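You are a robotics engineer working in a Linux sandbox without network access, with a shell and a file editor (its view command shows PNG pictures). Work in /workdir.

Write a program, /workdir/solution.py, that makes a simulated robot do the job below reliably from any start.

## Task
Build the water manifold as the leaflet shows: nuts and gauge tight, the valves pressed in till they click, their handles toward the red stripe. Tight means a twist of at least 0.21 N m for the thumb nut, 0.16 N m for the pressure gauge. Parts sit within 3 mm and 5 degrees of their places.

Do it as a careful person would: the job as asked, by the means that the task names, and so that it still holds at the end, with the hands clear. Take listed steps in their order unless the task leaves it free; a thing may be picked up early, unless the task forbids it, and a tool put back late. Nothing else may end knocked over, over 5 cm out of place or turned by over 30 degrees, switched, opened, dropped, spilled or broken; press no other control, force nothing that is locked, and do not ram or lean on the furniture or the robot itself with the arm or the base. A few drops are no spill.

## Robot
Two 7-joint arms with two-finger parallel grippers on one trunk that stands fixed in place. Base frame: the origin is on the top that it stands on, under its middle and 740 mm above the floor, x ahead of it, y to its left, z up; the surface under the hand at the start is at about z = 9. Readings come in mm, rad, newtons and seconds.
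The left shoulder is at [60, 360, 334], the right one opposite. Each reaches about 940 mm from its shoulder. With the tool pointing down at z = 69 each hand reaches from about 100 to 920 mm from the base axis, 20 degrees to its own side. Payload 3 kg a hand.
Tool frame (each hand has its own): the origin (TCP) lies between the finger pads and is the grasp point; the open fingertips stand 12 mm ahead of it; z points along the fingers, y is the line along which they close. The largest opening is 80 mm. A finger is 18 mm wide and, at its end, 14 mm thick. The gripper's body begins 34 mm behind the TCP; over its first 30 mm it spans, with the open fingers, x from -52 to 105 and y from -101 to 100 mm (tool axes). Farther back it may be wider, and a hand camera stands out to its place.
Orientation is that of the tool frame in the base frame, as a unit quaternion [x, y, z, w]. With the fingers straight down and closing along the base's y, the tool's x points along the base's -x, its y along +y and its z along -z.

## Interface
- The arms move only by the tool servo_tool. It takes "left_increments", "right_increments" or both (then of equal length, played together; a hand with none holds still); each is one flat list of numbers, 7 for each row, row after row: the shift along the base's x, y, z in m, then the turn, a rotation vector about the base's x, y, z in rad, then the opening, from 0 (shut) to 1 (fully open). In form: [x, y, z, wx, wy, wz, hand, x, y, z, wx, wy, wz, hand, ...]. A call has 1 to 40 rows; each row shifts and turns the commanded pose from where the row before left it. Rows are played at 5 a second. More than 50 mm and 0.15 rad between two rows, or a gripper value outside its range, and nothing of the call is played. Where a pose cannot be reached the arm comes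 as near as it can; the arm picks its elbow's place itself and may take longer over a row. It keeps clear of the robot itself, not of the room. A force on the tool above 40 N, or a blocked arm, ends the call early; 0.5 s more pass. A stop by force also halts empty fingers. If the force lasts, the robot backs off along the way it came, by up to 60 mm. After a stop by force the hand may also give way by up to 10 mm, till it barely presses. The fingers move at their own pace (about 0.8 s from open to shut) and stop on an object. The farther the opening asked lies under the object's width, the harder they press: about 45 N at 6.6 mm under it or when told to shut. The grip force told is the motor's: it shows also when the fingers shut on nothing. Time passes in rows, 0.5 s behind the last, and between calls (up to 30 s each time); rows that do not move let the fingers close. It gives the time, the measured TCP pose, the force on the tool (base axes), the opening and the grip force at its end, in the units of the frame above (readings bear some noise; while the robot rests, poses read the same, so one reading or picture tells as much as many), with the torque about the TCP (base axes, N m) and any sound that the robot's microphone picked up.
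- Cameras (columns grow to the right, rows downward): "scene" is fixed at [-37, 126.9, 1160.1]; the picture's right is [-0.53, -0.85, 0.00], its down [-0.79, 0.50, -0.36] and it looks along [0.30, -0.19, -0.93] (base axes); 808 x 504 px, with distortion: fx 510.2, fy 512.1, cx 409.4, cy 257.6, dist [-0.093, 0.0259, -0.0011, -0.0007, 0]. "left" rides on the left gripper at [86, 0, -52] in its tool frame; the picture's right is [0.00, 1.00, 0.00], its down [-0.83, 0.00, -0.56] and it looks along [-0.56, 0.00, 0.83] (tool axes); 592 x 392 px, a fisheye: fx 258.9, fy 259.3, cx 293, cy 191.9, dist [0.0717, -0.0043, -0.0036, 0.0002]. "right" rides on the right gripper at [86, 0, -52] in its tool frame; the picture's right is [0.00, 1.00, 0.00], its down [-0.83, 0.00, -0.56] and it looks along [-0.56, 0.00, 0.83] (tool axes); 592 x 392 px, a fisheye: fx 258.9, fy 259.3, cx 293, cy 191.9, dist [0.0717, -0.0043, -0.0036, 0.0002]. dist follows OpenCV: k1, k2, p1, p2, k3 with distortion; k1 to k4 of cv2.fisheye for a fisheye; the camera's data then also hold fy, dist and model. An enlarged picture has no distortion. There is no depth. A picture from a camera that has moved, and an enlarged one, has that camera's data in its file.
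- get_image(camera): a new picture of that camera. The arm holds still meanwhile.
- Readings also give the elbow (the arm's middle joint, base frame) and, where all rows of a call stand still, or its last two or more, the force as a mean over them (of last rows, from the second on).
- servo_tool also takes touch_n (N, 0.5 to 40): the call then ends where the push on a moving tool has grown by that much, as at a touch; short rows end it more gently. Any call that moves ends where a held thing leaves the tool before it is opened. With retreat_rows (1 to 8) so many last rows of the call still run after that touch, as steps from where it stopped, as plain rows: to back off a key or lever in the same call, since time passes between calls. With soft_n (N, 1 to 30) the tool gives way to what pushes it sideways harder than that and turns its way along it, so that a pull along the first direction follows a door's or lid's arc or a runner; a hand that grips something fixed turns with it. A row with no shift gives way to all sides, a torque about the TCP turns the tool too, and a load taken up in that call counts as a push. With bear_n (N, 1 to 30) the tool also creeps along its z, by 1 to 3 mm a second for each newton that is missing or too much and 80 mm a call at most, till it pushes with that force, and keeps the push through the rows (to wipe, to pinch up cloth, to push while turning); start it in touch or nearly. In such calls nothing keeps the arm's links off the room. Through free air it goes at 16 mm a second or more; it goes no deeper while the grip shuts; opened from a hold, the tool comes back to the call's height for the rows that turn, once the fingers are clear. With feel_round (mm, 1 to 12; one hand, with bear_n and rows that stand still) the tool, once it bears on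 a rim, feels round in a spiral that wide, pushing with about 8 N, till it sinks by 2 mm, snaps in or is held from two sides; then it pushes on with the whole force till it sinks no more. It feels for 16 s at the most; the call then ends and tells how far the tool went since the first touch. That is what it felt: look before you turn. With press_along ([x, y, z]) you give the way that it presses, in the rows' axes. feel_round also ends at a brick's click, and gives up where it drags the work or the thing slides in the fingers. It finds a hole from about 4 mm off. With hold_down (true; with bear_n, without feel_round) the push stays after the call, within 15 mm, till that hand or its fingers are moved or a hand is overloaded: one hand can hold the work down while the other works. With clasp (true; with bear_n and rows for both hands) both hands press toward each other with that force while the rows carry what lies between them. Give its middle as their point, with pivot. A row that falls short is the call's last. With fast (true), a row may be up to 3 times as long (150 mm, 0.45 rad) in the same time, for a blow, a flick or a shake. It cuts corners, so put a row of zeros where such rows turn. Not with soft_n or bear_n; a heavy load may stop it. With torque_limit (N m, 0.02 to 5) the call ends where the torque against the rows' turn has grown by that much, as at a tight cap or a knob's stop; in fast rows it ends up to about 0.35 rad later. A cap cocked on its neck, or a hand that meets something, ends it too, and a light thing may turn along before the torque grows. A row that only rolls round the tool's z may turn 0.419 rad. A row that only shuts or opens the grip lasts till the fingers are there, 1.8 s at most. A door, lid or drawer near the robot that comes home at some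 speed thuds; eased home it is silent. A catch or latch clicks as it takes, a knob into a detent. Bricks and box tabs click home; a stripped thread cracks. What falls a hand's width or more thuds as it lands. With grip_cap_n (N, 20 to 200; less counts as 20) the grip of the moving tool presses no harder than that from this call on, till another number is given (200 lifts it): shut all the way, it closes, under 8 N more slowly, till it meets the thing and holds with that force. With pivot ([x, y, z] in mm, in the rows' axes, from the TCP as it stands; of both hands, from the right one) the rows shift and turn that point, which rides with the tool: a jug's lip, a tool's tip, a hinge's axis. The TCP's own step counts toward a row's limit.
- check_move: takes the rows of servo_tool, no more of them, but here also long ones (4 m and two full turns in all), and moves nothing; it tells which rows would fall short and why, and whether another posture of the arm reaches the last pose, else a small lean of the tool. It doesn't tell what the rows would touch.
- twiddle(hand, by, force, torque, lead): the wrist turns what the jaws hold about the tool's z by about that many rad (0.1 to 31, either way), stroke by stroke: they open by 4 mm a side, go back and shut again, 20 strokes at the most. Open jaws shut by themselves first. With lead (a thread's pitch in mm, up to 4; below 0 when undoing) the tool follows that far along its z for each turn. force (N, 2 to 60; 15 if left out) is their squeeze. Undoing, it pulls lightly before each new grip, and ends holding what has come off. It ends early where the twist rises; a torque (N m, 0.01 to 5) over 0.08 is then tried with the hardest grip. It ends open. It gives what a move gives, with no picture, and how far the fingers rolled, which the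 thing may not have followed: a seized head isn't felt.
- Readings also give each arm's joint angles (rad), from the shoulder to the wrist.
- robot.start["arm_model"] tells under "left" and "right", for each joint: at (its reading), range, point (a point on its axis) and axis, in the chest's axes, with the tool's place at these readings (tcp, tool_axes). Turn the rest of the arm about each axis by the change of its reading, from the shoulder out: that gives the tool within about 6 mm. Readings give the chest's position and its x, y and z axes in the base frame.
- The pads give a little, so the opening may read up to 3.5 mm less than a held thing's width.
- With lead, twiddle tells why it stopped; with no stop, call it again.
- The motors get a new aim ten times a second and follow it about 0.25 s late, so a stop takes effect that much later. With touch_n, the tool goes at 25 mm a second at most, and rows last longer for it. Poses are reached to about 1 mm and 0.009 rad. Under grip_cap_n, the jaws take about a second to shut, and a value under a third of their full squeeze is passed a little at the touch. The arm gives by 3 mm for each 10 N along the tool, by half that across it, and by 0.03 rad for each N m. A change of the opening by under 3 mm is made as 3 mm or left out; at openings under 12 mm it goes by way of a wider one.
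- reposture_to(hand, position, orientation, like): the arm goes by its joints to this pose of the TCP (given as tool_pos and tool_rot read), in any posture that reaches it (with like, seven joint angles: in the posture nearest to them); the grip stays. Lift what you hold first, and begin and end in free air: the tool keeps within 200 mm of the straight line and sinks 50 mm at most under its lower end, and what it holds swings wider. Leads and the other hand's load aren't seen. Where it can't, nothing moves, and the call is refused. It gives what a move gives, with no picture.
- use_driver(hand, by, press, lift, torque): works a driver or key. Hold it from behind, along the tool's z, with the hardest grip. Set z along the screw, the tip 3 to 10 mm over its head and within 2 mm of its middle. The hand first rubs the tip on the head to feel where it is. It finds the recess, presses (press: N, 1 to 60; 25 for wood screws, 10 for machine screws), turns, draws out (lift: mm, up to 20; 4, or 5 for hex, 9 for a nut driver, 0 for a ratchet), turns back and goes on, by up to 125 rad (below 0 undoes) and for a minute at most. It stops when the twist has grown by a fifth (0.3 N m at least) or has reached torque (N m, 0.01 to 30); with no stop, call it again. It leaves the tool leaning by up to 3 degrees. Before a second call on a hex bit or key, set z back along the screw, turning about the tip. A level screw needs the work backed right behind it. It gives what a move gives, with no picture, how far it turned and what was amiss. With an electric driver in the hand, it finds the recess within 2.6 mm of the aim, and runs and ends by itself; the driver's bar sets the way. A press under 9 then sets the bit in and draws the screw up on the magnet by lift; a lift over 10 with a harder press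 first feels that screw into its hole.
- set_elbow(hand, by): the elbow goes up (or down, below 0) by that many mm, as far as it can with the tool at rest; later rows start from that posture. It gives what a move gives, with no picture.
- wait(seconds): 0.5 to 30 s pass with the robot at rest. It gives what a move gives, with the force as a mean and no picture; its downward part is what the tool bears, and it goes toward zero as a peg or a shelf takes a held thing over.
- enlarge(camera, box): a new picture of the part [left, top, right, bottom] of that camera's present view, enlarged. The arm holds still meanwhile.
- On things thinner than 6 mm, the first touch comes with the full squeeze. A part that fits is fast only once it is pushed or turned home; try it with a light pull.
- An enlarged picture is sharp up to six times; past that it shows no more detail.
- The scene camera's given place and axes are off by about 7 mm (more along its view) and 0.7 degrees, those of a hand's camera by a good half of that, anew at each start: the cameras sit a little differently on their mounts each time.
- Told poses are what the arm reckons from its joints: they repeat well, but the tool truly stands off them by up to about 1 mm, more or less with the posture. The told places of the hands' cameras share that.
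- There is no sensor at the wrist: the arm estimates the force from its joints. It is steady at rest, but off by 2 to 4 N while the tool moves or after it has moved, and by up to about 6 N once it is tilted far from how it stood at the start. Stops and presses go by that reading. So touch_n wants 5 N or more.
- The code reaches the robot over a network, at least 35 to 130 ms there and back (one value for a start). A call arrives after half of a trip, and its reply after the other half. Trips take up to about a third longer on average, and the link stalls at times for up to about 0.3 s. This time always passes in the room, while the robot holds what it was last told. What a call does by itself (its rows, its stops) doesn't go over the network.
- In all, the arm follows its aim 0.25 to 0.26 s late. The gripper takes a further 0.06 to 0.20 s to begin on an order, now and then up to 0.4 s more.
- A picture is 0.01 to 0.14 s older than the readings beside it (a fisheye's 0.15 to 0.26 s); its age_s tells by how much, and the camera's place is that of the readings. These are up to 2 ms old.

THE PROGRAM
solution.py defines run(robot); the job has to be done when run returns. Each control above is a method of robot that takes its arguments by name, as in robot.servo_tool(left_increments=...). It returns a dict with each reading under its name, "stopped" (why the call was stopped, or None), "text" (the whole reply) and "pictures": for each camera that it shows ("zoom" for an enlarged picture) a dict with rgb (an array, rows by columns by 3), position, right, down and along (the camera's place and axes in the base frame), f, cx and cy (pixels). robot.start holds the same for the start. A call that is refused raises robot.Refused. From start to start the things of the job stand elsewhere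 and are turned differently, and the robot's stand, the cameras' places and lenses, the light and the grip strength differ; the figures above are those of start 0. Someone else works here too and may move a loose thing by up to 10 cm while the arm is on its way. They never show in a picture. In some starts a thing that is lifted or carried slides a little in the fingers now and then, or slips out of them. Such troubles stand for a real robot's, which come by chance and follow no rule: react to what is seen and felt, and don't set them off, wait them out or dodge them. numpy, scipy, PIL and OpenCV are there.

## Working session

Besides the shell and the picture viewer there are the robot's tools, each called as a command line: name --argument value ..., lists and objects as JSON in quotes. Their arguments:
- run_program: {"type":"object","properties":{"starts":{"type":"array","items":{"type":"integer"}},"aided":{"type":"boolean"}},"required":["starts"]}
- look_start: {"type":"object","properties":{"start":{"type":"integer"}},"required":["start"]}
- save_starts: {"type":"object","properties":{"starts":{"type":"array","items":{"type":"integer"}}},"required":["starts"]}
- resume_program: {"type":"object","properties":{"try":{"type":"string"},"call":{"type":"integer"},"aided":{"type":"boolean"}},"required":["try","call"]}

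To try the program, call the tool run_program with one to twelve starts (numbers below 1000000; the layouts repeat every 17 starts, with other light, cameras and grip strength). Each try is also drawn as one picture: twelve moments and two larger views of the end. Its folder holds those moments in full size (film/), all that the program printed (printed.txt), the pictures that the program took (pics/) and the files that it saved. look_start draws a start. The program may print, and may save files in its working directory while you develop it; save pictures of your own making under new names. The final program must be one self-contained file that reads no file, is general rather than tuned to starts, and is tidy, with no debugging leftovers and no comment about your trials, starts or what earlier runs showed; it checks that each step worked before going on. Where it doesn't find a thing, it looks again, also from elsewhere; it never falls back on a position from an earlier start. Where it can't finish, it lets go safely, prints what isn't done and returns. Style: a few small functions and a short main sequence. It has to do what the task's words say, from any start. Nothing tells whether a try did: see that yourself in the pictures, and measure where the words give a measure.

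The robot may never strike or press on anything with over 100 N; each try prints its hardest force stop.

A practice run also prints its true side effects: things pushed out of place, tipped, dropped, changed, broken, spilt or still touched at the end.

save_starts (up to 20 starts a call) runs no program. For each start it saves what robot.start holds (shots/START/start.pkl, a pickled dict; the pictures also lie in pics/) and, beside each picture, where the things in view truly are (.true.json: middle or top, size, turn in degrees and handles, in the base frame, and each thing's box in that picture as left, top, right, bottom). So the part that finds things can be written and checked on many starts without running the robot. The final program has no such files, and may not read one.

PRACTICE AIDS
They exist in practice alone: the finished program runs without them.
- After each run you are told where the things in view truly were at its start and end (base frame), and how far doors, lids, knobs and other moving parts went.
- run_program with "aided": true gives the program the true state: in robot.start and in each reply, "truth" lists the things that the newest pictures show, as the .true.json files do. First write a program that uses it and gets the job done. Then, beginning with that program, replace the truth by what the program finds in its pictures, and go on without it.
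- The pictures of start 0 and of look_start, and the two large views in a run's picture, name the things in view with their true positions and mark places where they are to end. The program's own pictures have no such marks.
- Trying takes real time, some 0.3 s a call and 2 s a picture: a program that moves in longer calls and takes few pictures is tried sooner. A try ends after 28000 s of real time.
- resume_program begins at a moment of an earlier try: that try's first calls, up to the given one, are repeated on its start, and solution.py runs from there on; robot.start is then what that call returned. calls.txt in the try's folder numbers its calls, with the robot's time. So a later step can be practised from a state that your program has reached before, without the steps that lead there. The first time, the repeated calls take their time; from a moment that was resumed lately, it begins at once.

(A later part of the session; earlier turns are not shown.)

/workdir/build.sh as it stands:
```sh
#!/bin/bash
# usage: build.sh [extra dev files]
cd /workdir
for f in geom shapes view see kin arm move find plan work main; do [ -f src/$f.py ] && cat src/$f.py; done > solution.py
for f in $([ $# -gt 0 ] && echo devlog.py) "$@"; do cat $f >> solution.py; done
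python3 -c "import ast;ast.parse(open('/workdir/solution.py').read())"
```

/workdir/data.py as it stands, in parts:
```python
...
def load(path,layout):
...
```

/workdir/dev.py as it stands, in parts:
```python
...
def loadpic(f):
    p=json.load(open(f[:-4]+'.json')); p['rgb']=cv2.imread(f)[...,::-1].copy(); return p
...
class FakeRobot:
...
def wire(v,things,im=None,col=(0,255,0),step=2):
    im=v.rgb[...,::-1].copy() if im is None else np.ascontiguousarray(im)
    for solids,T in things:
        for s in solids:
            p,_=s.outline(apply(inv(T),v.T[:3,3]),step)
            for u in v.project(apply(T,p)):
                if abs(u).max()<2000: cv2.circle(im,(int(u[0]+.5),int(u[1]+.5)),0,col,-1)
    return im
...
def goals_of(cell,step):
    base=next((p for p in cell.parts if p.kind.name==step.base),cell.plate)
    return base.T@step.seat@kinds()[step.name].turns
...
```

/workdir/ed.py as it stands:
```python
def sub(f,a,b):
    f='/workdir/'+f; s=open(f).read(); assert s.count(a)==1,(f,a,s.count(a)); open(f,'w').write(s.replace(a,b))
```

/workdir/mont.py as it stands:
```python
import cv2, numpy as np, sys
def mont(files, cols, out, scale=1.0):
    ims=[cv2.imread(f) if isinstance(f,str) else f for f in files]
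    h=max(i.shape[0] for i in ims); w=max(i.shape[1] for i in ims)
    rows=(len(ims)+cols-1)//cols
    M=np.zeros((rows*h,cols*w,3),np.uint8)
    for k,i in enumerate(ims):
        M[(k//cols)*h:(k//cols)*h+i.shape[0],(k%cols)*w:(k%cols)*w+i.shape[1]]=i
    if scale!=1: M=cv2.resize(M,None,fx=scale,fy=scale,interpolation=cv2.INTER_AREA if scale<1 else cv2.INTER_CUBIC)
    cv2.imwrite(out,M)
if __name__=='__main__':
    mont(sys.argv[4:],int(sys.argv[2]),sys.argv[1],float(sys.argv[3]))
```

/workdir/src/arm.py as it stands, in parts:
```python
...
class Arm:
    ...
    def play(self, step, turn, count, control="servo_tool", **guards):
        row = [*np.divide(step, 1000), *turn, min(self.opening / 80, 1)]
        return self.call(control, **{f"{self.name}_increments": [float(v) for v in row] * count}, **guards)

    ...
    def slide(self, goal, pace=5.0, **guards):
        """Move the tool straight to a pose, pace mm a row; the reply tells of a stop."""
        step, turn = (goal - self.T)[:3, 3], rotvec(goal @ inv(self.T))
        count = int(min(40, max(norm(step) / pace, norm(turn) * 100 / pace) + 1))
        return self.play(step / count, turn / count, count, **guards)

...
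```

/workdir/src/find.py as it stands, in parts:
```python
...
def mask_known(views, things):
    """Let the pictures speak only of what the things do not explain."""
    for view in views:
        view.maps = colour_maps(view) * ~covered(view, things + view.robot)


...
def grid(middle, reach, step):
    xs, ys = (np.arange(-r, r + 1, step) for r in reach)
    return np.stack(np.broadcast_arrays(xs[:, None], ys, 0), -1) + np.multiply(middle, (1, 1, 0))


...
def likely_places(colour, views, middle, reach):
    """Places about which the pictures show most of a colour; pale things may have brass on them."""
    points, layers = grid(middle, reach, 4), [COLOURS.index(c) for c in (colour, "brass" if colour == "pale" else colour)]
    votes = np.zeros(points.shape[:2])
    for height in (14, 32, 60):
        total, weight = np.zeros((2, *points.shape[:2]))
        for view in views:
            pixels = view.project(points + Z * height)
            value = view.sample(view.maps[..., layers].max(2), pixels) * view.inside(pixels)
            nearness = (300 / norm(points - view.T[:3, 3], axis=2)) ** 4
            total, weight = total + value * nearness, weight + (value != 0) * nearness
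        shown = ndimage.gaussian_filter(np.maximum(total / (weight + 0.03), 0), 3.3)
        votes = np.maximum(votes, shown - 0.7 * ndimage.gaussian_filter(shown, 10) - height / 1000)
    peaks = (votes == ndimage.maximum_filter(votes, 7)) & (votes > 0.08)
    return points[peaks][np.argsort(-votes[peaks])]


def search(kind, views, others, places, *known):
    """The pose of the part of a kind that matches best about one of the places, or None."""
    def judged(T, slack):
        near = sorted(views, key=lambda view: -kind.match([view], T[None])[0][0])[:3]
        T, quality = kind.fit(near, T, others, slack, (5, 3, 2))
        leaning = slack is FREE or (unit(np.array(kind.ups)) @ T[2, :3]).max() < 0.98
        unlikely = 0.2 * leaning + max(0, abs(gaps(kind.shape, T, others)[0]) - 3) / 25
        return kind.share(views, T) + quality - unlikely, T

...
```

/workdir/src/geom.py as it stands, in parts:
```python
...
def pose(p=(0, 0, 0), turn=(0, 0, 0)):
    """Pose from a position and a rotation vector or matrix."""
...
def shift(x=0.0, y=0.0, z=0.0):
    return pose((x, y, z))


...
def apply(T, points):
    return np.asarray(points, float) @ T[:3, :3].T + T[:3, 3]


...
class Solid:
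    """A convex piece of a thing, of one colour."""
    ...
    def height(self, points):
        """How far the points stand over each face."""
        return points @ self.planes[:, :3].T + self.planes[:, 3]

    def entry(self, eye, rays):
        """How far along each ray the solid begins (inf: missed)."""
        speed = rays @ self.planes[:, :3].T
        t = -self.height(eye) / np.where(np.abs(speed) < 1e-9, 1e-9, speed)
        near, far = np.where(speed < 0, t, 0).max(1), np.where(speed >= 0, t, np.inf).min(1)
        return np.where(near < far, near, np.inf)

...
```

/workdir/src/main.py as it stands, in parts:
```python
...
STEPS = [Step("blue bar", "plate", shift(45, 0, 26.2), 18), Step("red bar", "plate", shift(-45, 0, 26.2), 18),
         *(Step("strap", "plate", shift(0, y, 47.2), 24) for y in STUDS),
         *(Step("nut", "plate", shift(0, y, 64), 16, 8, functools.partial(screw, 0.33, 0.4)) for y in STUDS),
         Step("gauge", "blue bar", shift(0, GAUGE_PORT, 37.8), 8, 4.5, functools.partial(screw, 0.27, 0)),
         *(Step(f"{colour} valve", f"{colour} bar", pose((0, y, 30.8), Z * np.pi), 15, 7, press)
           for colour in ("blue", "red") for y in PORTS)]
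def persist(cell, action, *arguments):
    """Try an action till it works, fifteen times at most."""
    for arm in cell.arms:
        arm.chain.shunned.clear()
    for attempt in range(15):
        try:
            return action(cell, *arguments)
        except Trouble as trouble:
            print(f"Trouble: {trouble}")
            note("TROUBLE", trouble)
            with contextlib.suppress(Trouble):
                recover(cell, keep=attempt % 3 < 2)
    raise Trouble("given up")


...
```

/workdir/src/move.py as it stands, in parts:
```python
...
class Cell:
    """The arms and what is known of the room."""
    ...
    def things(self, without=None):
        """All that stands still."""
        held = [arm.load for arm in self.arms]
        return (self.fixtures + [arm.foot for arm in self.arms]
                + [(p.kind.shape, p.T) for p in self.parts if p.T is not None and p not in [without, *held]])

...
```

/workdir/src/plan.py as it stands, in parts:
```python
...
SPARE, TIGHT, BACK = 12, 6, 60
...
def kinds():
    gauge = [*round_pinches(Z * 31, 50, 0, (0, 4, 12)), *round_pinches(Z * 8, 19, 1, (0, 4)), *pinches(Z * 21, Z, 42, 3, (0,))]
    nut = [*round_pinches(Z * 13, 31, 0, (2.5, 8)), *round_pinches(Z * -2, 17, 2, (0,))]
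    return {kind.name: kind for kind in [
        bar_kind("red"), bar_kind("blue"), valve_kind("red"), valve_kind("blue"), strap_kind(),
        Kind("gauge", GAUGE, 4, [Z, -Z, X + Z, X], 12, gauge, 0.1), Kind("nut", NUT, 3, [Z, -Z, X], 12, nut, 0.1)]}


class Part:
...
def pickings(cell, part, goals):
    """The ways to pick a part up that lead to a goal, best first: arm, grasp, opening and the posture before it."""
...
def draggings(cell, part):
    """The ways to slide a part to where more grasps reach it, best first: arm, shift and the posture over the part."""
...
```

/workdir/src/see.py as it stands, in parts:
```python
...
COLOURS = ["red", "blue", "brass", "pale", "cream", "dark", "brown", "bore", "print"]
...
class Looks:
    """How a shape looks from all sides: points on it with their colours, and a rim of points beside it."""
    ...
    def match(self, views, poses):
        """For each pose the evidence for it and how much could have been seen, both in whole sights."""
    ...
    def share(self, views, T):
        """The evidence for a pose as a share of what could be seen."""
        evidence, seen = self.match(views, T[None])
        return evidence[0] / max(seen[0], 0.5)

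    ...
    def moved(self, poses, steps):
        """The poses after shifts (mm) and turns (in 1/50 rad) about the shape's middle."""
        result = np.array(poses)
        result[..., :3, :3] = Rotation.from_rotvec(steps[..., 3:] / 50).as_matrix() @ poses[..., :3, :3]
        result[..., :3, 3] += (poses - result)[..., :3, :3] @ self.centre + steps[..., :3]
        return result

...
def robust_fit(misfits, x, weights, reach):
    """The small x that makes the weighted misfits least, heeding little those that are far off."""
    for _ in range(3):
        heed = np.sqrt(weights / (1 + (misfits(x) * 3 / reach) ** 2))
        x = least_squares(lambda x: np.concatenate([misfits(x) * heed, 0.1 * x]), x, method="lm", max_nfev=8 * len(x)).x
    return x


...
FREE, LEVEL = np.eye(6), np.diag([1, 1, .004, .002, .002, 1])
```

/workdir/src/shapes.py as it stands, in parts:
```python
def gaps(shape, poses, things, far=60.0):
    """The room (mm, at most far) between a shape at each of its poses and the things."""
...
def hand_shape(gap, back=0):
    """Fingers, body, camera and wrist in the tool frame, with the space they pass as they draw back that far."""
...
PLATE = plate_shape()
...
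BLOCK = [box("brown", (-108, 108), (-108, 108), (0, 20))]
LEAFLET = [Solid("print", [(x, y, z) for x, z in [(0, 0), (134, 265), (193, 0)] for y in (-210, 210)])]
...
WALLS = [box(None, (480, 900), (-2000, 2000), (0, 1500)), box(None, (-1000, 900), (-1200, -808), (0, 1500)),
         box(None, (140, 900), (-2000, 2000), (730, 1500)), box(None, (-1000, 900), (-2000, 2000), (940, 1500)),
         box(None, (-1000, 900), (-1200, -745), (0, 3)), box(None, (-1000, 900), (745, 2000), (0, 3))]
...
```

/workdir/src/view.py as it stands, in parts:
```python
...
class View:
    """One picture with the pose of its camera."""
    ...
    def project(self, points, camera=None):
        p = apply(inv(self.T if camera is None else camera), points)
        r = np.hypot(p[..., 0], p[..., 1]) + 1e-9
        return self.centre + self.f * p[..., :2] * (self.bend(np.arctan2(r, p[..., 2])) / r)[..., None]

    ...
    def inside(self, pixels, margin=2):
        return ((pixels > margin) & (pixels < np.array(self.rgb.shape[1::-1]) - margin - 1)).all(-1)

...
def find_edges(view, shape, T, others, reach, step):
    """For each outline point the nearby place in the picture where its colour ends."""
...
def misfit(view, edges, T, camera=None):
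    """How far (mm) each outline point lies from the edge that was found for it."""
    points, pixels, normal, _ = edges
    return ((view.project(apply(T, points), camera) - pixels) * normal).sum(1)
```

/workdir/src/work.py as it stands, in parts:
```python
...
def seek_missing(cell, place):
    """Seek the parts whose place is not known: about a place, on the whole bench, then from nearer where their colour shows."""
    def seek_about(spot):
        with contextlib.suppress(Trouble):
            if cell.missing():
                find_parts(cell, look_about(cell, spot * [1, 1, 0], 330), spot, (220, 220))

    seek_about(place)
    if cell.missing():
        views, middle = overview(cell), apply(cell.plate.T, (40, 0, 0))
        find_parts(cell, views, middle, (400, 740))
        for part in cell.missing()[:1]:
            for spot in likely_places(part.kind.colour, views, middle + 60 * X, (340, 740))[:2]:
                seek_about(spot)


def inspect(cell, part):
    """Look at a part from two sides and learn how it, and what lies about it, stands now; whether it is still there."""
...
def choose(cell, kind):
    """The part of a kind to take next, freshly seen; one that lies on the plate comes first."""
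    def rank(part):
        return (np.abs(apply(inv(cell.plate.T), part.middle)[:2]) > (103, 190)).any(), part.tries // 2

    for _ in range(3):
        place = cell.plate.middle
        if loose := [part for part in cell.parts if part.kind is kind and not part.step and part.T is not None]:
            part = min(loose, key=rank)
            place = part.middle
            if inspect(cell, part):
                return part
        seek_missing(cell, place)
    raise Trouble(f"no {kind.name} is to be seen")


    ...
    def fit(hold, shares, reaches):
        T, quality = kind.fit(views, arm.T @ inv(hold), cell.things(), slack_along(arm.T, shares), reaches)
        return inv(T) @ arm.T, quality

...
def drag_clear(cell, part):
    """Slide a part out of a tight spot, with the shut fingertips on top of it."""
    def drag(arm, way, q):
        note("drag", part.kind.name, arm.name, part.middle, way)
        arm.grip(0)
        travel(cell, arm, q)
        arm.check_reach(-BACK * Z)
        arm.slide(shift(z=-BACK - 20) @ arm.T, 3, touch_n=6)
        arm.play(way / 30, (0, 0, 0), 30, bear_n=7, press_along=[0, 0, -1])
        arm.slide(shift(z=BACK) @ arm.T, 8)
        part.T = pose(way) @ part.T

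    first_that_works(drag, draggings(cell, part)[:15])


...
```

View /workdir/m177.png

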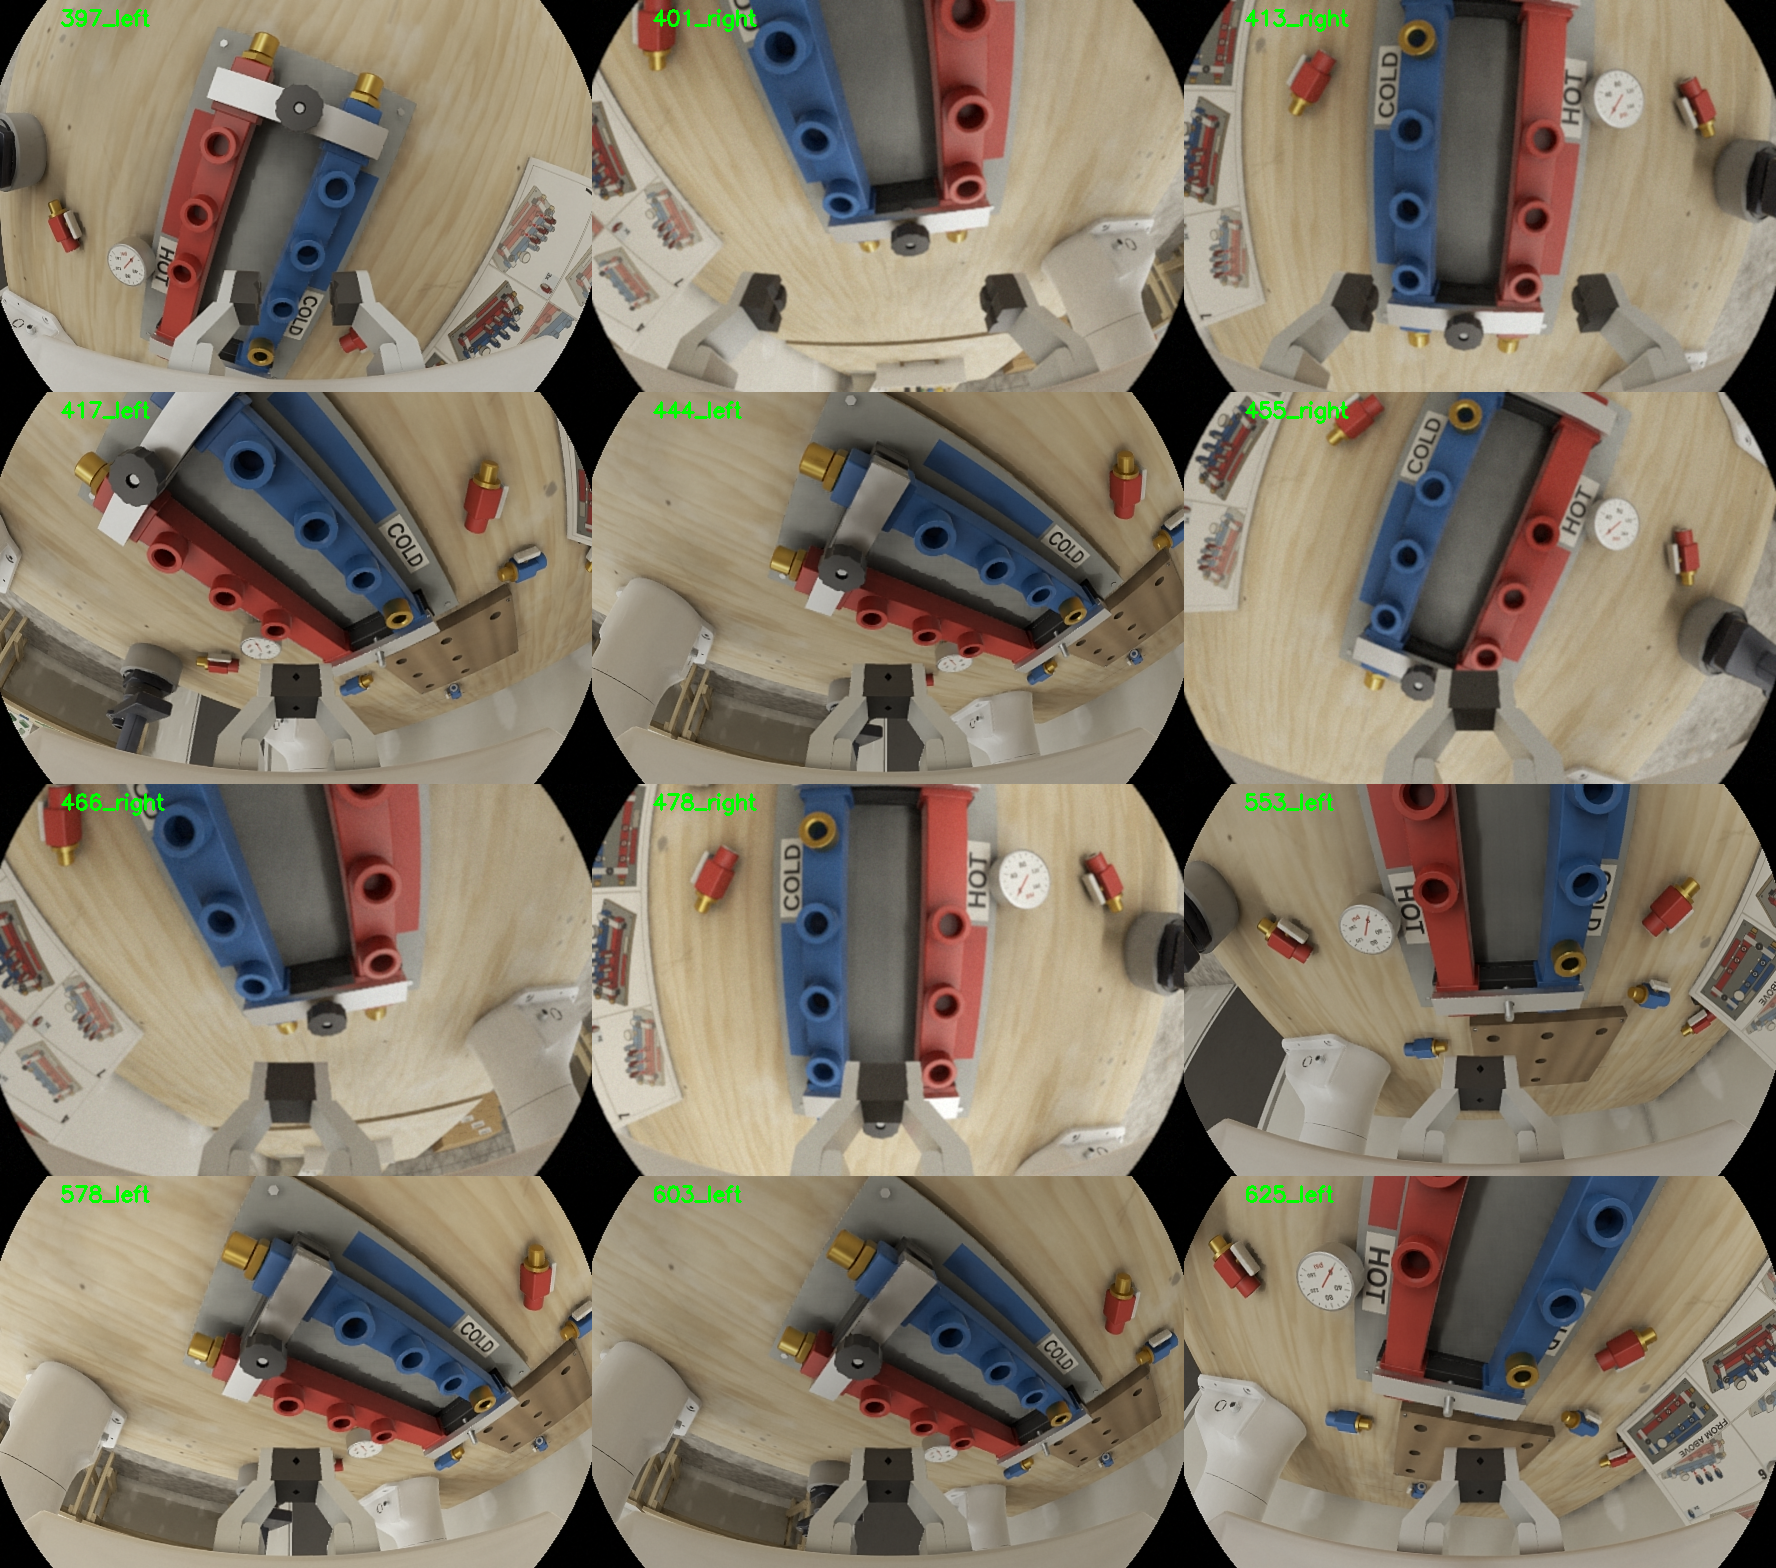

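```bash
cd /workdir && export OMP_NUM_THREADS=1 OPENBLAS_NUM_THREADS=1 && ls runs/041_start177/pics | grep png | head -22 | tr '\n' ' ' && cat > r177.py <<'E'
"""rebuild the state of runs/041_start177 from its pictures"""
from dev import *
D='runs/041_start177/pics/'
cell=Cell(FakeRobot(pickle.load(open('/workdir/shots/7/start.pkl','rb'))))
CAM=cell.arms[0].camera
def pv(n,mount=np.eye(4),gap=80):
    v=View(loadpic(D+n+'.png'),mount); v.tool=v.told@inv(CAM); v.robot=[(hand_shape(gap)[:3],v.tool)]; return v
names=sorted(f.split('/')[-1][:-4] for f in glob.glob(D+'*.png'))
if not os.path.exists('r177.pkl'):
    zs=[n for n in names if 'zoom' in n][:8]; L=Looks(PLATE,6); P=pose((340,10,0)); M={}
    for h,ns in (('left',zs[:4]),('right',zs[4:])):
        views=[pv(n) for n in ns]
        state=lambda x:(pose(x[:3]/3,x[3:6]/1500),L.moved(P,LEVEL@x[6:]))
        def misfits(x):
            m,T=state(x); return np.concatenate([misfit(v,f,T,v.told@m) for v,f in zip(views,edges)])
        x=np.zeros(12)
        for reach in (20,14,10,7,7,4,4,2,1.2):
            edges=[find_edges(v,PLATE,state(x)[1],v.robot,reach,3) for v in views]
            x=robust_fit(misfits,x,np.concatenate([f[3] for f in edges]),reach)
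            for v in views: v.T=v.told@state(x)[0]
        print(h,np.median(abs(misfits(x))),state(x)[1][:3,3]); M[h],P=state(x)
    pickle.dump((M,P),open('r177.pkl','wb'))
M,P=pickle.load(open('r177.pkl','rb'))
S=pickle.load(open(sorted(p for p in glob.glob('runs/03[4-8]_start*/s0.pkl') if int(p.split('start')[1].split('/')[0])%17==7)[-1],'rb'))
cell.plate=Part(Looks(PLATE,6),P); cell.unseen.clear()
cell.fixtures+=[(PLATE,P),(WALLS,P),(BLOCK,S['fix'][0]),(LEAFLET,S['fix'][1])]
cell.parts=[Part(kinds()[n],T) for n,T,_ in S['parts']]
for st in STEPS[:5]:
    p=next(p for p in cell.parts if p.kind.name==st.name and not p.step); p.T=P@st.seat; p.step=st
nut=next(p for p in cell.parts if p.kind.name=='nut' and not p.step); nut.T=None
for a in cell.arms: a.mount=M[a.name]
def V(k,gap=0):
    n=next(n for n in names if n.startswith('%03d'%k)); return pv(n,M[n.split('_')[1]],gap)
E
cat > b_.py <<'E'
from r177 import *
import dev
for g in ([(397,43),(401,80)],[(413,80),(417,0)],[(439,80),(444,0)],[(455,0),(459,0)],[(478,0),(482,0)],[(549,0),(553,0)],[(573,0),(578,0)],[(598,0),(603,0)],[(621,0),(625,0)]):
    views=[V(*a) for a in g]; mask_known(views,cell.things())
    pl=likely_places('dark',views,(340,40,0),(140,140))[:24]; print(g,pl[:,:2].round().tolist())
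    if len(pl):
        T=search(nut.kind,views,cell.things(),pl)
        if T is not None: print('   share %.2f quality %.2f'%(nut.kind.share(views,T),nut.kind.fit(views,T,cell.things(),LEVEL*1e-3,(2,))[1]))
E
timeout 500 python3 b_.py
```

```text
000_left.png 000_right.png 000_scene.png 007_left.png 011_zoom.png 015_zoom.png 019_zoom.png 022_zoom.png 031_zoom.png 034_zoom.png 038_zoom.png 041_zoom.png 045_right.png 048_right.png 052_right.png 055_right.png 060_left.png 065_left.png 068_left.png 072_left.png 076_left.png 081_right.png left 0.3474371112044137 [340.12  10.85  -0.01]
right 0.28774670099029176 [340.07  10.27  -0.  ]
[(397, 43), (401, 80)] [[344, 108], [352, 8], [420, -100], [412, -68], [244, -52], [312, 180], [368, 180]]
  # search nut [353.04 -21.16  33.66] [ 1.  0. -0.] score 0.82 
   share 0.51 quality 0.31
[(413, 80), (417, 0)] [[328, 112], [340, -100], [348, -60], [324, 0], [324, 52], [420, -100], [416, 128]]
  # search nut [325.13 103.66  27.53] [ 0. -0.  1.] score 0.67 
[(439, 80), (444, 0)] [[340, 108], [348, -20], [404, -100], [336, -56], [348, 28], [328, -100], [416, -28], [320, 180], [424, 132], [412, 180]]
  # search nut [350.34 115.34  53.83] [ 0.4  -0.58  0.71] score 0.88 
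   share 0.65 quality 0.37
[(455, 0), (459, 0)] [[336, 100], [344, -100], [344, -48], [308, 180], [420, -100], [424, 132]]
  # search nut [354.66 113.19  27.57] [0. 0. 1.] score 0.88 
   share 0.61 quality 0.26
[(478, 0), (482, 0)] [[332, 112], [340, -100], [328, -4], [420, -100], [420, 128]]
  # search nut [346.56 112.34  27.54] [-0.  0.  1.] score 0.70 
   share 0.56 quality 0.14
[(549, 0), (553, 0)] [[336, 20], [344, -72], [428, -100], [316, 80], [248, -60]]
  # search nut [352.93 -65.05  27.32] [0. 0. 1.] score 0.67 
[(573, 0), (578, 0)] [[320, -100], [332, 104], [332, -60], [332, 4], [332, 52], [404, -100], [348, 20], [320, 180], [424, 132], [412, 180]]
  # search nut [332.41 107.28  27.5 ] [0. 0. 1.] score 0.64 
[(598, 0), (603, 0)] [[320, -100], [336, 100], [348, -8], [332, -60], [408, -100], [320, 180], [420, 132], [412, 180]]
  # search nut [351.41 111.28  53.71] [0.15 0.35 0.93] score 0.68 
[(621, 0), (625, 0)] [[336, 20], [344, -76], [432, -100], [248, -60]]
  # search nut [352.69 -71.35  27.31] [0. 0. 1.] score 0.66 
```

```bash
cd /workdir && python3 - <<'E'
import glob,re,numpy as np,collections
D=collections.defaultdict(list)
for f in sorted(glob.glob('runs/03[04789]_*/log.txt')):
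    if '038_start136' in f: continue
    survey=True
    for l in open(f):
        if l.startswith('SAVED s0'): survey=False
        m=re.match(r'  # search ([a-z ]+) \[(.*?)\] \[(.*?)\] score ([-\d.]+)(.*)',l)
        if m: D[m[1].split()[-1],survey].append((float(m[4]),f.split('/')[1],m[2],m[3],m[5]))
for k in sorted(D):
    s=np.array([x[0] for x in D[k]]); print(k,len(s),np.percentile(s[s>.68],[0,1,5,25,50]).round(2),(s<=.68).sum())
for k in (('nut',False),('nut',True)):
    for x in sorted(D[k]):
        if .5<x[0]<1.15: print(k,x)
print()
for x in D['nut',False]:
    z=float(x[2].split()[2]); up=float(x[3].split()[2])
    if x[0]>.68 and (abs(z-29.5)>1.5 or up<.9): print(x)
E
```

```text
('bar', False) 174 [0.75 1.12 1.34 1.49 1.66] 0
('bar', True) 94 [1.07 1.13 1.27 1.38 1.48] 0
('gauge', False) 88 [0.85 0.88 1.01 1.36 1.49] 1
('gauge', True) 54 [0.86 0.87 0.92 1.19 1.36] 5
('nut', False) 156 [0.69 0.9  1.2  1.49 1.6 ] 4
('nut', True) 94 [1.03 1.1  1.16 1.29 1.4 ] 0
('strap', False) 162 [1.03 1.18 1.23 1.5  1.67] 0
('strap', True) 94 [1.12 1.13 1.25 1.41 1.56] 0
('valve', False) 741 [0.69 0.99 1.19 1.39 1.52] 2
('valve', True) 282 [0.87 0.98 1.05 1.17 1.25] 0
('nut', False) (0.56, '030_start96', '466.06  12.36  27.72', '-0.    0.01  1.  ', ' ERR [ 0.1  1.4 -2.3] tilt 1/0')
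('nut', False) (0.59, '037_start127', ' 406.47 -245.05   33.06', ' 1. -0. -0.', ' ')
('nut', False) (0.65, '038_start137', '393.06 131.54  31.75', '-0.24  0.7   0.68', ' ')
('nut', False) (0.69, '038_start137', '392.71 135.96  26.77', '-0.  0.  1.', ' ')
('nut', False) (0.87, '034_start99', ' 403.48 -369.56   29.24', '0. 0. 1.', ' ERR [ 0.5 -0.6 -0.8] tilt 0/0')
('nut', False) (0.93, '037_start116', ' 402.65 -368.56   29.32', '-0.  0.  1.', ' ')
('nut', False) (1.06, '038_start137', '317.22  27.77  29.17', ' 0.  0. -1.', ' ')
('nut', False) (1.08, '030_start82', ' 402.42 -368.68   29.47', '0. 0. 1.', ' ERR [-0.6  0.3 -0.5] tilt 0/0')
('nut', False) (1.13, '030_start85', ' 382.67 -434.95   29.12', '0. 0. 1.', ' ERR [ 0.7 -0.9 -0.9] tilt 0/0')
('nut', True) (1.03, '034_start101', '408.16 -70.23  29.39', '-0.  0.  1.', ' ERR [ 1.2 -0.2 -0.6] tilt 0/0')
('nut', True) (1.1, '038_start141', ' 462.33 -454.61   29.15', '-0.  0.  1.', ' ')
('nut', True) (1.12, '038_start146', ' 461.9  -150.03   29.05', '-0.  0.  1.', ' ')
('nut', True) (1.14, '034_start101', ' 397.97 -169.61   29.31', '0. 0. 1.', ' ERR [-0.  -0.6 -0.7] tilt 0/0')
('nut', True) (1.14, '038_start146', ' 412.91 -197.65   29.16', ' 0. -0.  1.', ' ')

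(0.69, '038_start137', '392.71 135.96  26.77', '-0.  0.  1.', ' ')
(1.06, '038_start137', '317.22  27.77  29.17', ' 0.  0. -1.', ' ')
(1.33, '038_start137', '317.63  27.96  29.18', ' 0. -0. -1.', ' ')
(1.48, '038_start147', '476.02 -56.1   31.49', '-0.44 -0.52  0.73', ' ')
```

```bash
cd /workdir && export OMP_NUM_THREADS=1 OPENBLAS_NUM_THREADS=1 && cat > b_.py <<'E'
from r177 import *
ims=[]
for g,mid,reach in (([353,358],None,None),([361,365,369,372,376,379,383,386],apply(P,(40,0,0)),(400,740)),([686,689,692,696,699,703,706,710],apply(P,(40,0,0)),(400,740))):
    views=[V(k,80 if k<400 else 0) for k in g]; mask_known(views,cell.things())
    for k,v in zip(g,views):
        u=v.project(np.array([644,-206,12.])); d=norm(v.T[:3,3]-(644,-206,12))
        if v.inside(u) and d<520:
            c=cv2.getRectSubPix(v.rgb[...,::-1].copy(),(90,90),tuple(map(float,u))); c=cv2.resize(c,None,fx=4,fy=4,interpolation=cv2.INTER_CUBIC); cv2.putText(c,'%d d%d'%(k,d),(5,20),0,.6,(0,255,0),2); ims.append(c)
    if mid is None: continue
    pl=likely_places('dark',views,mid,reach)[:24]; i=np.flatnonzero(norm(pl[:,:2]-(644,-206),axis=1)<40); print(g,i,pl[:,:2].round().astype(int).tolist())
    search(nut.kind,views,cell.things(),pl)
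    search(nut.kind,views,cell.things(),np.array([[644,-206,0.]]))
ims+=[ims[0]*0]*(-len(ims)%4)
cv2.imwrite('m177.png',np.vstack([np.hstack(ims[k:k+4]) for k in range(0,len(ims),4)]))
E
timeout 500 python3 b_.py
```

```text
[361, 365, 369, 372, 376, 379, 383, 386] [] [[340, 102], [344, 174], [332, -86], [420, 146], [328, -150], [404, -22], [700, 466], [400, -154]]
  # search nut [327.72 104.43  27.45] [-0.  0.  1.] score 0.62 
  # search nut [ 645.04 -206.44   15.65] [ 1. -0.  0.] score 0.36 
[686, 689, 692, 696, 699, 703, 706, 710] [] [[336, 106], [348, -50], [320, 38], [320, -18], [320, -78], [320, 174], [412, -86], [420, 134], [324, -146], [412, -142]]
  # search nut [320.57  93.39  27.54] [-0.  0.  1.] score 0.42 
  # search nut [ 646.36 -200.25    6.87] [ 0.86  0.49 -0.12] score 0.21 
```

View /workdir/m177.png

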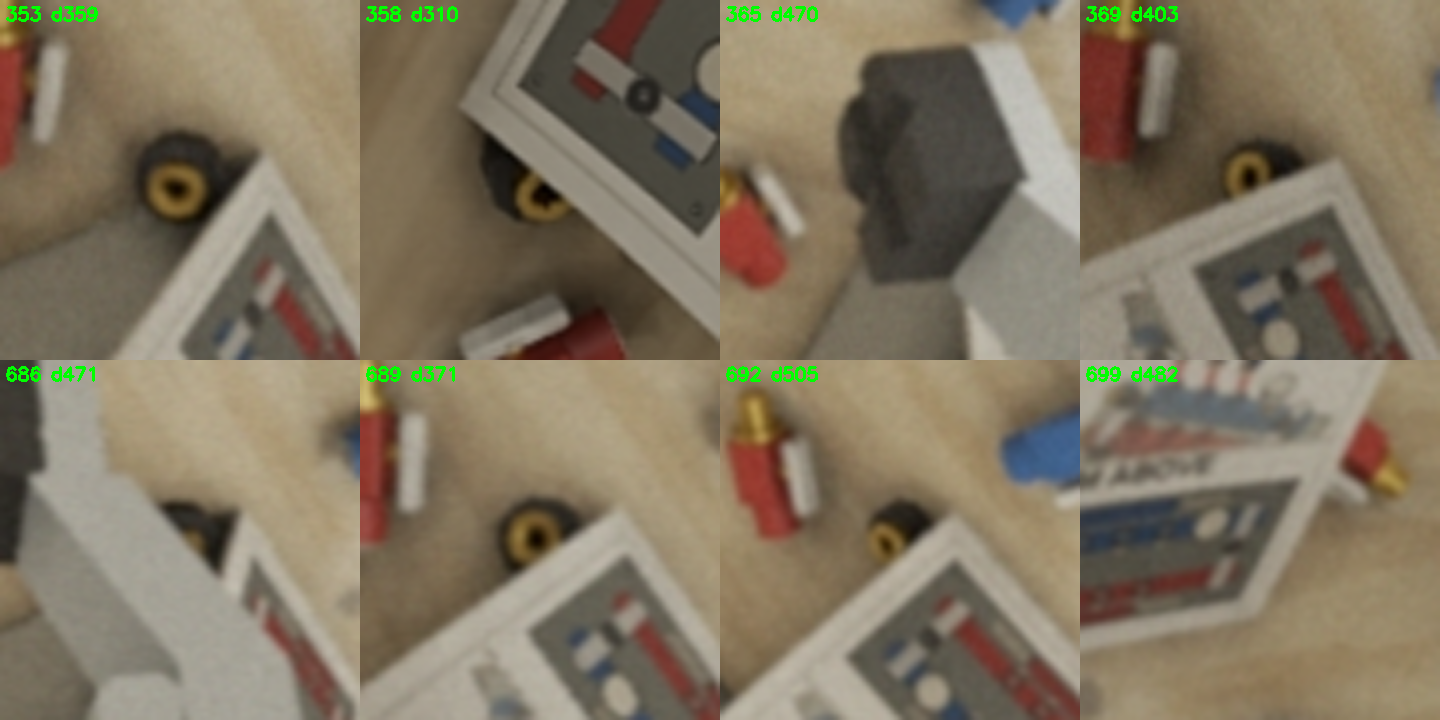

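```bash
cd /workdir && grep -n "search nut\|TROUBLE\|# drag\|# pick nut" runs/038_start137/log.txt | cut -c1-170 | head -30; echo; grep -A8 "# drag" runs/03[478]_*/log.txt | grep "drag\|touch_n': 6\|bear_n" | sed 's/stopped in row/STOP/; s/the force on the tool changed by as much as was asked.*/touch/; s/runs.//; s/.log.txt//' | cut -c1-210
```

```text
64:  # search nut [373.83   2.08  29.06] [-0.  0.  1.] score 1.43 
65:  # search nut [420.6  -67.78  29.02] [0. 0. 1.] score 1.49 
232:  # search nut [374.2    1.96  29.23] [-0.  0.  1.] score 1.68 
233:  # search nut [420.64 -67.99  29.05] [-0.  0.  1.] score 1.54 
236:  # pick nut left 43 [ 0.   0.  15.5] [ 0.  0. -1.] [-0. -0. -1.]
244:  # TROUBLE the nut has slipped out
254:  # search nut [392.71 135.96  26.77] [-0.  0.  1.] score 0.69 
265:  # search nut [393.06 131.54  31.75] [-0.24  0.7   0.68] score 0.65 
266:  # search nut [317.22  27.77  29.17] [ 0.  0. -1.] score 1.06 
274:  # search nut [317.63  27.96  29.18] [ 0. -0. -1.] score 1.33 
275:  # search nut [420.92 -68.02  29.  ] [-0.  0.  1.] score 1.58 
280:  # pick nut right 43 [-0.  0.  5.] [ 0. -0.  1.] [ 0.  0. -1.]
355:  # search nut [420.92 -67.87  29.05] [ 0. -0.  1.] score 1.64 
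358:  # pick nut right 43 [ 0.   0.  15.5] [ 0.  0. -1.] [ 0.  0. -1.]
543:  # TROUBLE the blue valve was not where the fingers went

034_start107:  # drag blue valve left [ 206.6  -247.61   12.44] [-68.94  57.85   0.  ]
034_start107-666 1725s/2752 L servo_ {'touch_n': 6} d=[  0.   0. -80.] [ 200.7 -247.2   36.8] F [0.4 0.4 0. ] gap 0.0 STOP 22 (left hand): touch
034_start107-667 1731s/2760 L servo_ {'bear_n': 7, 'press_along': [0, 0, -1]} d=[-68.94  57.85   0.  ] [ 133.2 -191.7   37. ] F [ 3.  -1.5  6.5] gap 0.0 
034_start98:  # drag red valve right [152.65 175.83  12.38] [-30.64 -25.71   0.  ]
034_start98-752 1913s/3254 R servo_ {'touch_n': 6} d=[  0.   0. -80.] [147.8 178.8  37.2] F [-1.4  1.6  2.3] gap 0.0 STOP 22 (right hand): touch
034_start98-753 1920s/3263 R servo_ {'bear_n': 7, 'press_along': [0, 0, -1]} d=[-30.64 -25.71   0.  ] [119.1 152.9  37.3] F [0.6 4.5 6.8] gap 0.0 
038_start141:  # drag blue valve left [ 206.29 -247.49   12.38] [-45.    77.94   0.  ]
038_start141-450 1414s/2485 L servo_ {'touch_n': 6} d=[  0.   0. -80.] [ 200.7 -247.3   36.5] F [ 1.3 -0.4  2.7] gap 0.0 STOP 22 (left hand): touch
038_start141-451 1421s/2493 L servo_ {'bear_n': 7, 'press_along': [0, 0, -1]} d=[-45.    77.94   0.  ] [ 155.8 -170.1   36.8] F [ 1.8 -2.3  6.7] gap 0.0 
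```

```bash
cd /workdir && export OMP_NUM_THREADS=1 OPENBLAS_NUM_THREADS=1 && python3 - <<'E'
from ed import sub
sub('src/find.py','''    """Places about which the pictures show most of a colour; pale things may have brass on them."""
    points, layers = grid(middle, reach, 4), [COLOURS.index(c) for c in (colour, "brass" if colour == "pale" else colour)]
''','''    """Places about which the pictures show most of a colour; pale and dark things may have brass on them."""
    points, layers = grid(middle, reach, 4), [COLOURS.index(c) for c in (colour, "brass" if colour in ("pale", "dark") else colour)]
''')
E
cat > b_.py <<'E'
from r177 import *
print('leaflet',S['fix'][1][:3,3],apply(S['fix'][1],(0,-210,0)))
for g,mid,reach in (([353,358],(560,-250,0),(220,220)),([361,365,369,372,376,379,383,386],apply(P,(40,0,0)),(400,740)),([686,689,692,696,699,703,706,710],apply(P,(40,0,0)),(400,740)),([353,689,369],(560,-250,0),(220,220))):
    views=[V(k,80 if k<400 else 0) for k in g]; mask_known(views,cell.things())
    pl=likely_places('dark',views,mid,reach)[:24]; i=np.flatnonzero(norm(pl[:,:2]-(644,-206),axis=1)<40); print(g,i,pl[:,:2].round().astype(int).tolist())
    T=search(nut.kind,views,cell.things(),np.array([[644,-206,0.]]))
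    th=[t for t in cell.things() if t[0] is not LEAFLET]+[([Solid("print", [(x, y, z) for x, z in [(0, 0), (134, 265), (136,265),(2, 0)] for y in (-210, 210)])],S['fix'][1])]
    mask_known(views,th); T=search(nut.kind,views,th,np.array([[644,-206,0.]]))
    print([v.T[:3,3].round() for v in views][:3])
views=[V(k,80) for k in (353,358)]; mask_known(views,cell.things()); ims=[]
for v in views:
    u=v.project(np.array([644,-206,12.]))
    for im in (wire(v,[(LEAFLET,S['fix'][1])],step=6),np.dstack([(v.maps[...,COLOURS.index(c)]*127+128).astype('uint8') for c in ('dark','dark','brass')])):
        ims.append(cv2.resize(cv2.getRectSubPix(np.ascontiguousarray(im),(130,130),tuple(map(float,u))),None,fx=3,fy=3,interpolation=cv2.INTER_NEAREST))
cv2.imwrite('m177.png',np.hstack(ims))
nut.T=pose((644,-206,21.5),X*np.pi); nut.tries=1
print(len(pickings(cell,nut,goals_of(cell,STEPS[5]))),len(draggings(cell,nut)))
E
timeout 500 python3 b_.py
```

```text
leaflet [620.71  10.26   0.4 ] [ 618.51 -199.73    0.44]
[353, 358] [] [[340, -74], [400, -70], [388, -146], [376, -470]]
  # search nut [ 645.25 -204.3     9.43] [ 0.  0. -1.] score 0.55 
  # search nut [ 645.11 -204.21    9.46] [-0.  0. -1.] score 0.90 
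[array([ 540., -348.,  326.]), array([ 490., -123.,  268.])]
[361, 365, 369, 372, 376, 379, 383, 386] [8] [[340, 102], [348, 174], [404, -22], [332, -86], [328, -150], [700, 466], [404, -82], [400, -154], [648, -214]]
  # search nut [ 645.04 -206.44   15.65] [ 1. -0.  0.] score 0.36 
  # search nut [ 645.16 -205.47    9.49] [ 0.  0. -1.] score 0.50 
[array([ 201., -452.,  377.]), array([ 480., -454.,  377.]), array([ 480., -155.,  378.])]
[686, 689, 692, 696, 699, 703, 706, 710] [9] [[336, 106], [352, -54], [320, 38], [320, -18], [320, -78], [320, 174], [412, -86], [396, 182], [420, 134], [648, -210], [412, -142], [356, -542], [324, -146]]
  # search nut [ 646.36 -200.25    6.87] [ 0.86  0.49 -0.12] score 0.21 
  # search nut [ 640.85 -201.04   15.59] [ 1. -0. -0.] score 0.35 
[array([ 575., -496.,  377.]), array([ 575., -196.,  377.]), array([ 295., -196.,  377.])]
[353, 689, 369] [] [[404, -82], [400, -146], [340, -30], [340, -74]]
  # search nut [ 645.81 -199.44   15.64] [ 1. -0. -0.] score 0.41 
  # search nut [ 645.2  -204.84    9.55] [ 0. -0. -1.] score 0.75 
[array([ 540., -348.,  326.]), array([ 575., -196.,  377.]), array([ 480., -155.,  378.])]Traceback (most recent call last):
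  File "/workdir/b_.py", line 17, in <module>
    print(len(pickings(cell,nut,goals_of(cell,STEPS[5]))),len(draggings(cell,nut)))
                                                              ~~~~~~~~~^^^^^^^^^^
  File "plan", line 176, in draggings
  File "plan", line 167, in touchings
ValueError: matmul: Input operand 1 has a mismatch in its core dimension 0, with gufunc signature (n?,k),(k,m?)->(n?,m?) (size 0 is different from 4)
```

```bash
cd /workdir && sed -n 158,170p src/plan.py
```

```text
    """The easiest ways to set shut fingertips on top of a part, for each arm: tool poses, the postures over them and the costs."""
    kind, middle = part.kind, apply(part.T, part.kind.heart)
    tops = apply(part.T, kind.heart + np.outer((-9, 0, 9), Z)) * [1, 1, 0] + 300 * Z
    tops[:, 2] -= first_hit([(kind.shape, part.T)], tops, np.tile(-Z, (3, 1)))[0]
    leans = [0 * X] + [lean * apply(spin(Z, k * np.pi / 4), X) for lean in (0.3, 0.6, 0.85) for k in range(8)]
    tools = np.array([pose(top, lean) @ spin(Z, yaw) @ DOWN @ shift(z=-12) for top in tops[tops[:, 2] > 0] for lean in leans
                      for yaw in np.radians(np.arange(0, 360, 30))])
    tools = tools[gaps(hand_shape(0, BACK), tools, cell.things(part), 10) > 3]
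    for arm in cell.arms:
        postures, costs = reach_costs(cell, arm, tools, shift(z=BACK) @ tools, part)
        costs += 30 * (1 + tools[:, 2, 2]) + norm((tools @ shift(z=12))[:, :2, 3] - middle[:2], axis=1) / 3
        best = np.argsort(costs)[:min(50, np.isfinite(costs).sum())]
        if len(best):
```

View /workdir/m177.png

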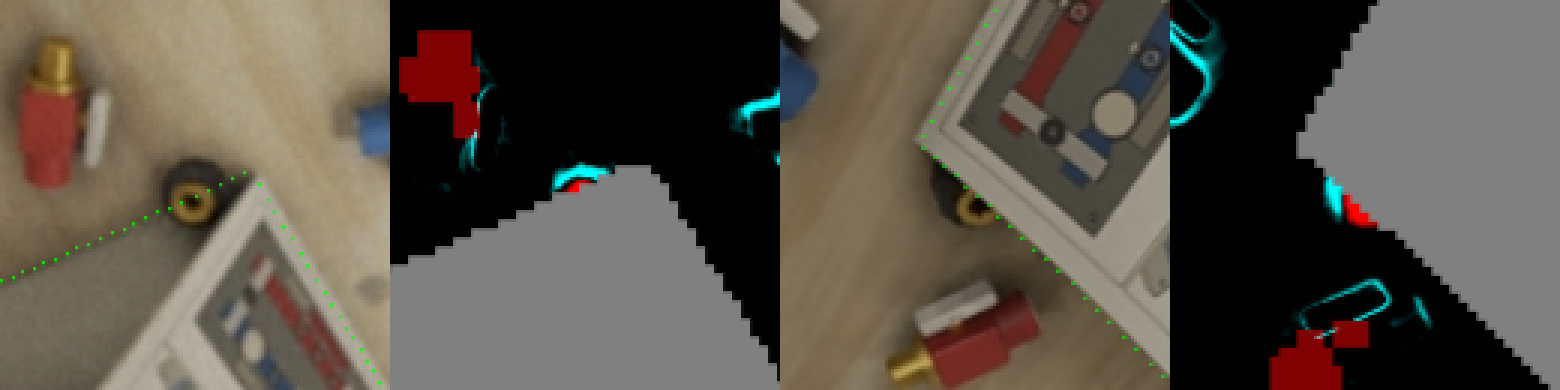

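```bash
cd /workdir && export OMP_NUM_THREADS=1 OPENBLAS_NUM_THREADS=1 && python3 - <<'E'
from ed import sub
sub('src/geom.py','''        speed = rays @ self.planes[:, :3].T
        t = -self.height(eye) / np.where(np.abs(speed) < 1e-9, 1e-9, speed)
''','''        speed = rays @ self.planes[:, :3].T
        speed[np.abs(speed) < 1e-9] = 1e-9
        t = -self.height(eye) / speed
''')
sub('src/plan.py','''                      for yaw in np.radians(np.arange(0, 360, 30))])
    tools = tools[gaps(''','''                      for yaw in np.radians(np.arange(0, 360, 30))]).reshape(-1, 4, 4)
    tools = tools[gaps(''')
sub('src/find.py','''        unlikely = 0.2 * leaning + max(0, abs(gaps(kind.shape, T, others)[0]) - 3) / 25
''','''        like_a_shadow = kind.colour == "dark" and gaps(kind.shape, T, [thing for thing in others if thing[0] is PLATE])[0] < 30
        unlikely = 0.2 * leaning + 0.25 * like_a_shadow + max(0, abs(gaps(kind.shape, T, others)[0]) - 3) / 25
''')
sub('src/work.py','''            for spot in likely_places(part.kind.colour, views, middle + 60 * X, (340, 740))[:2]:
''','''            for spot in cell.rng.permutation(likely_places(part.kind.colour, views, middle + 60 * X, (340, 740))[:10])[:3]:
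''')
sub('src/work.py','''    for _ in range(3):
        place = cell.plate.middle
        if loose := [part for part in cell.parts if part.kind is kind and not part.step and part.T is not None]:
            part = min(loose, key=rank)
            place = part.middle
            if inspect(cell, part):
                return part
        seek_missing(cell, place)
''','''    def loose():
        return [part for part in cell.parts if part.kind is kind and not part.step and part.T is not None]

    if not loose():
        seek_missing(cell, cell.plate.middle)
    for _ in range(3):
        if part := min(loose(), key=rank, default=None):
            place = part.middle
            if inspect(cell, part):
                return part
            seek_missing(cell, place)
''')
sub('src/work.py','''    """Slide a part out of a tight spot, with the shut fingertips on top of it."""
''','''    """Slide a part out of a tight spot, with the shut fingertips on top of it, if they feel it there and till it meets something."""
''')
sub('src/work.py','''        arm.slide(shift(z=-BACK - 20) @ arm.T, 3, touch_n=6)
        arm.play(way / 30, (0, 0, 0), 30, bear_n=7, press_along=[0, 0, -1])
        arm.slide(shift(z=BACK) @ arm.T, 8)
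        part.T = pose(way) @ part.T
''','''        top = shift(z=-BACK) @ arm.T
        arm.slide(shift(z=-15) @ top, 3, touch_n=6)
        for _ in range(3):
            if (abs((arm.T - top)[2, 3]) > 7
                    or arm.play(way / 90, (0, 0, 0), 30, bear_n=7, press_along=[0, 0, -1], touch_n=14)["stopped"]):
                break
        part.T = shift(*(arm.T - top)[:2, 3]) @ part.T
        arm.slide(shift(z=BACK) @ arm.T, touch_n=15)
''')
sub('src/main.py','''        except Trouble as trouble:
            print(f"Trouble: {trouble}")''','''        except (Trouble, ValueError, IndexError) as trouble:
            print(f"Trouble: {trouble}")''')
E
cat > t10.py <<'E'

def run(robot):
    r=robot.wait(seconds=.5); h=min(('left','right'),key=lambda h:r[h+'_tool_pos'][2]); print(h,r[h+'_tool_pos'],r[h+'_contact_force'])
    for d in ((0,-60),(60,0),(-60,0),(10,0),(0,60),(0,60),(0,60)):
        r=robot.servo_tool(**{h+'_increments':[d[0]/30000,d[1]/30000,0,0,0,0,0]*30},bear_n=7,press_along=[0,0,-1],touch_n=14)
        print(d,r['time_s'],r[h+'_tool_pos'],r[h+'_contact_force'],r['stopped'])
    robot.servo_tool(**{h+'_increments':[0,0,.005,0,0,0,0]*14},touch_n=15)
E
./build.sh t10.py && echo ok
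```

```text
ok
```

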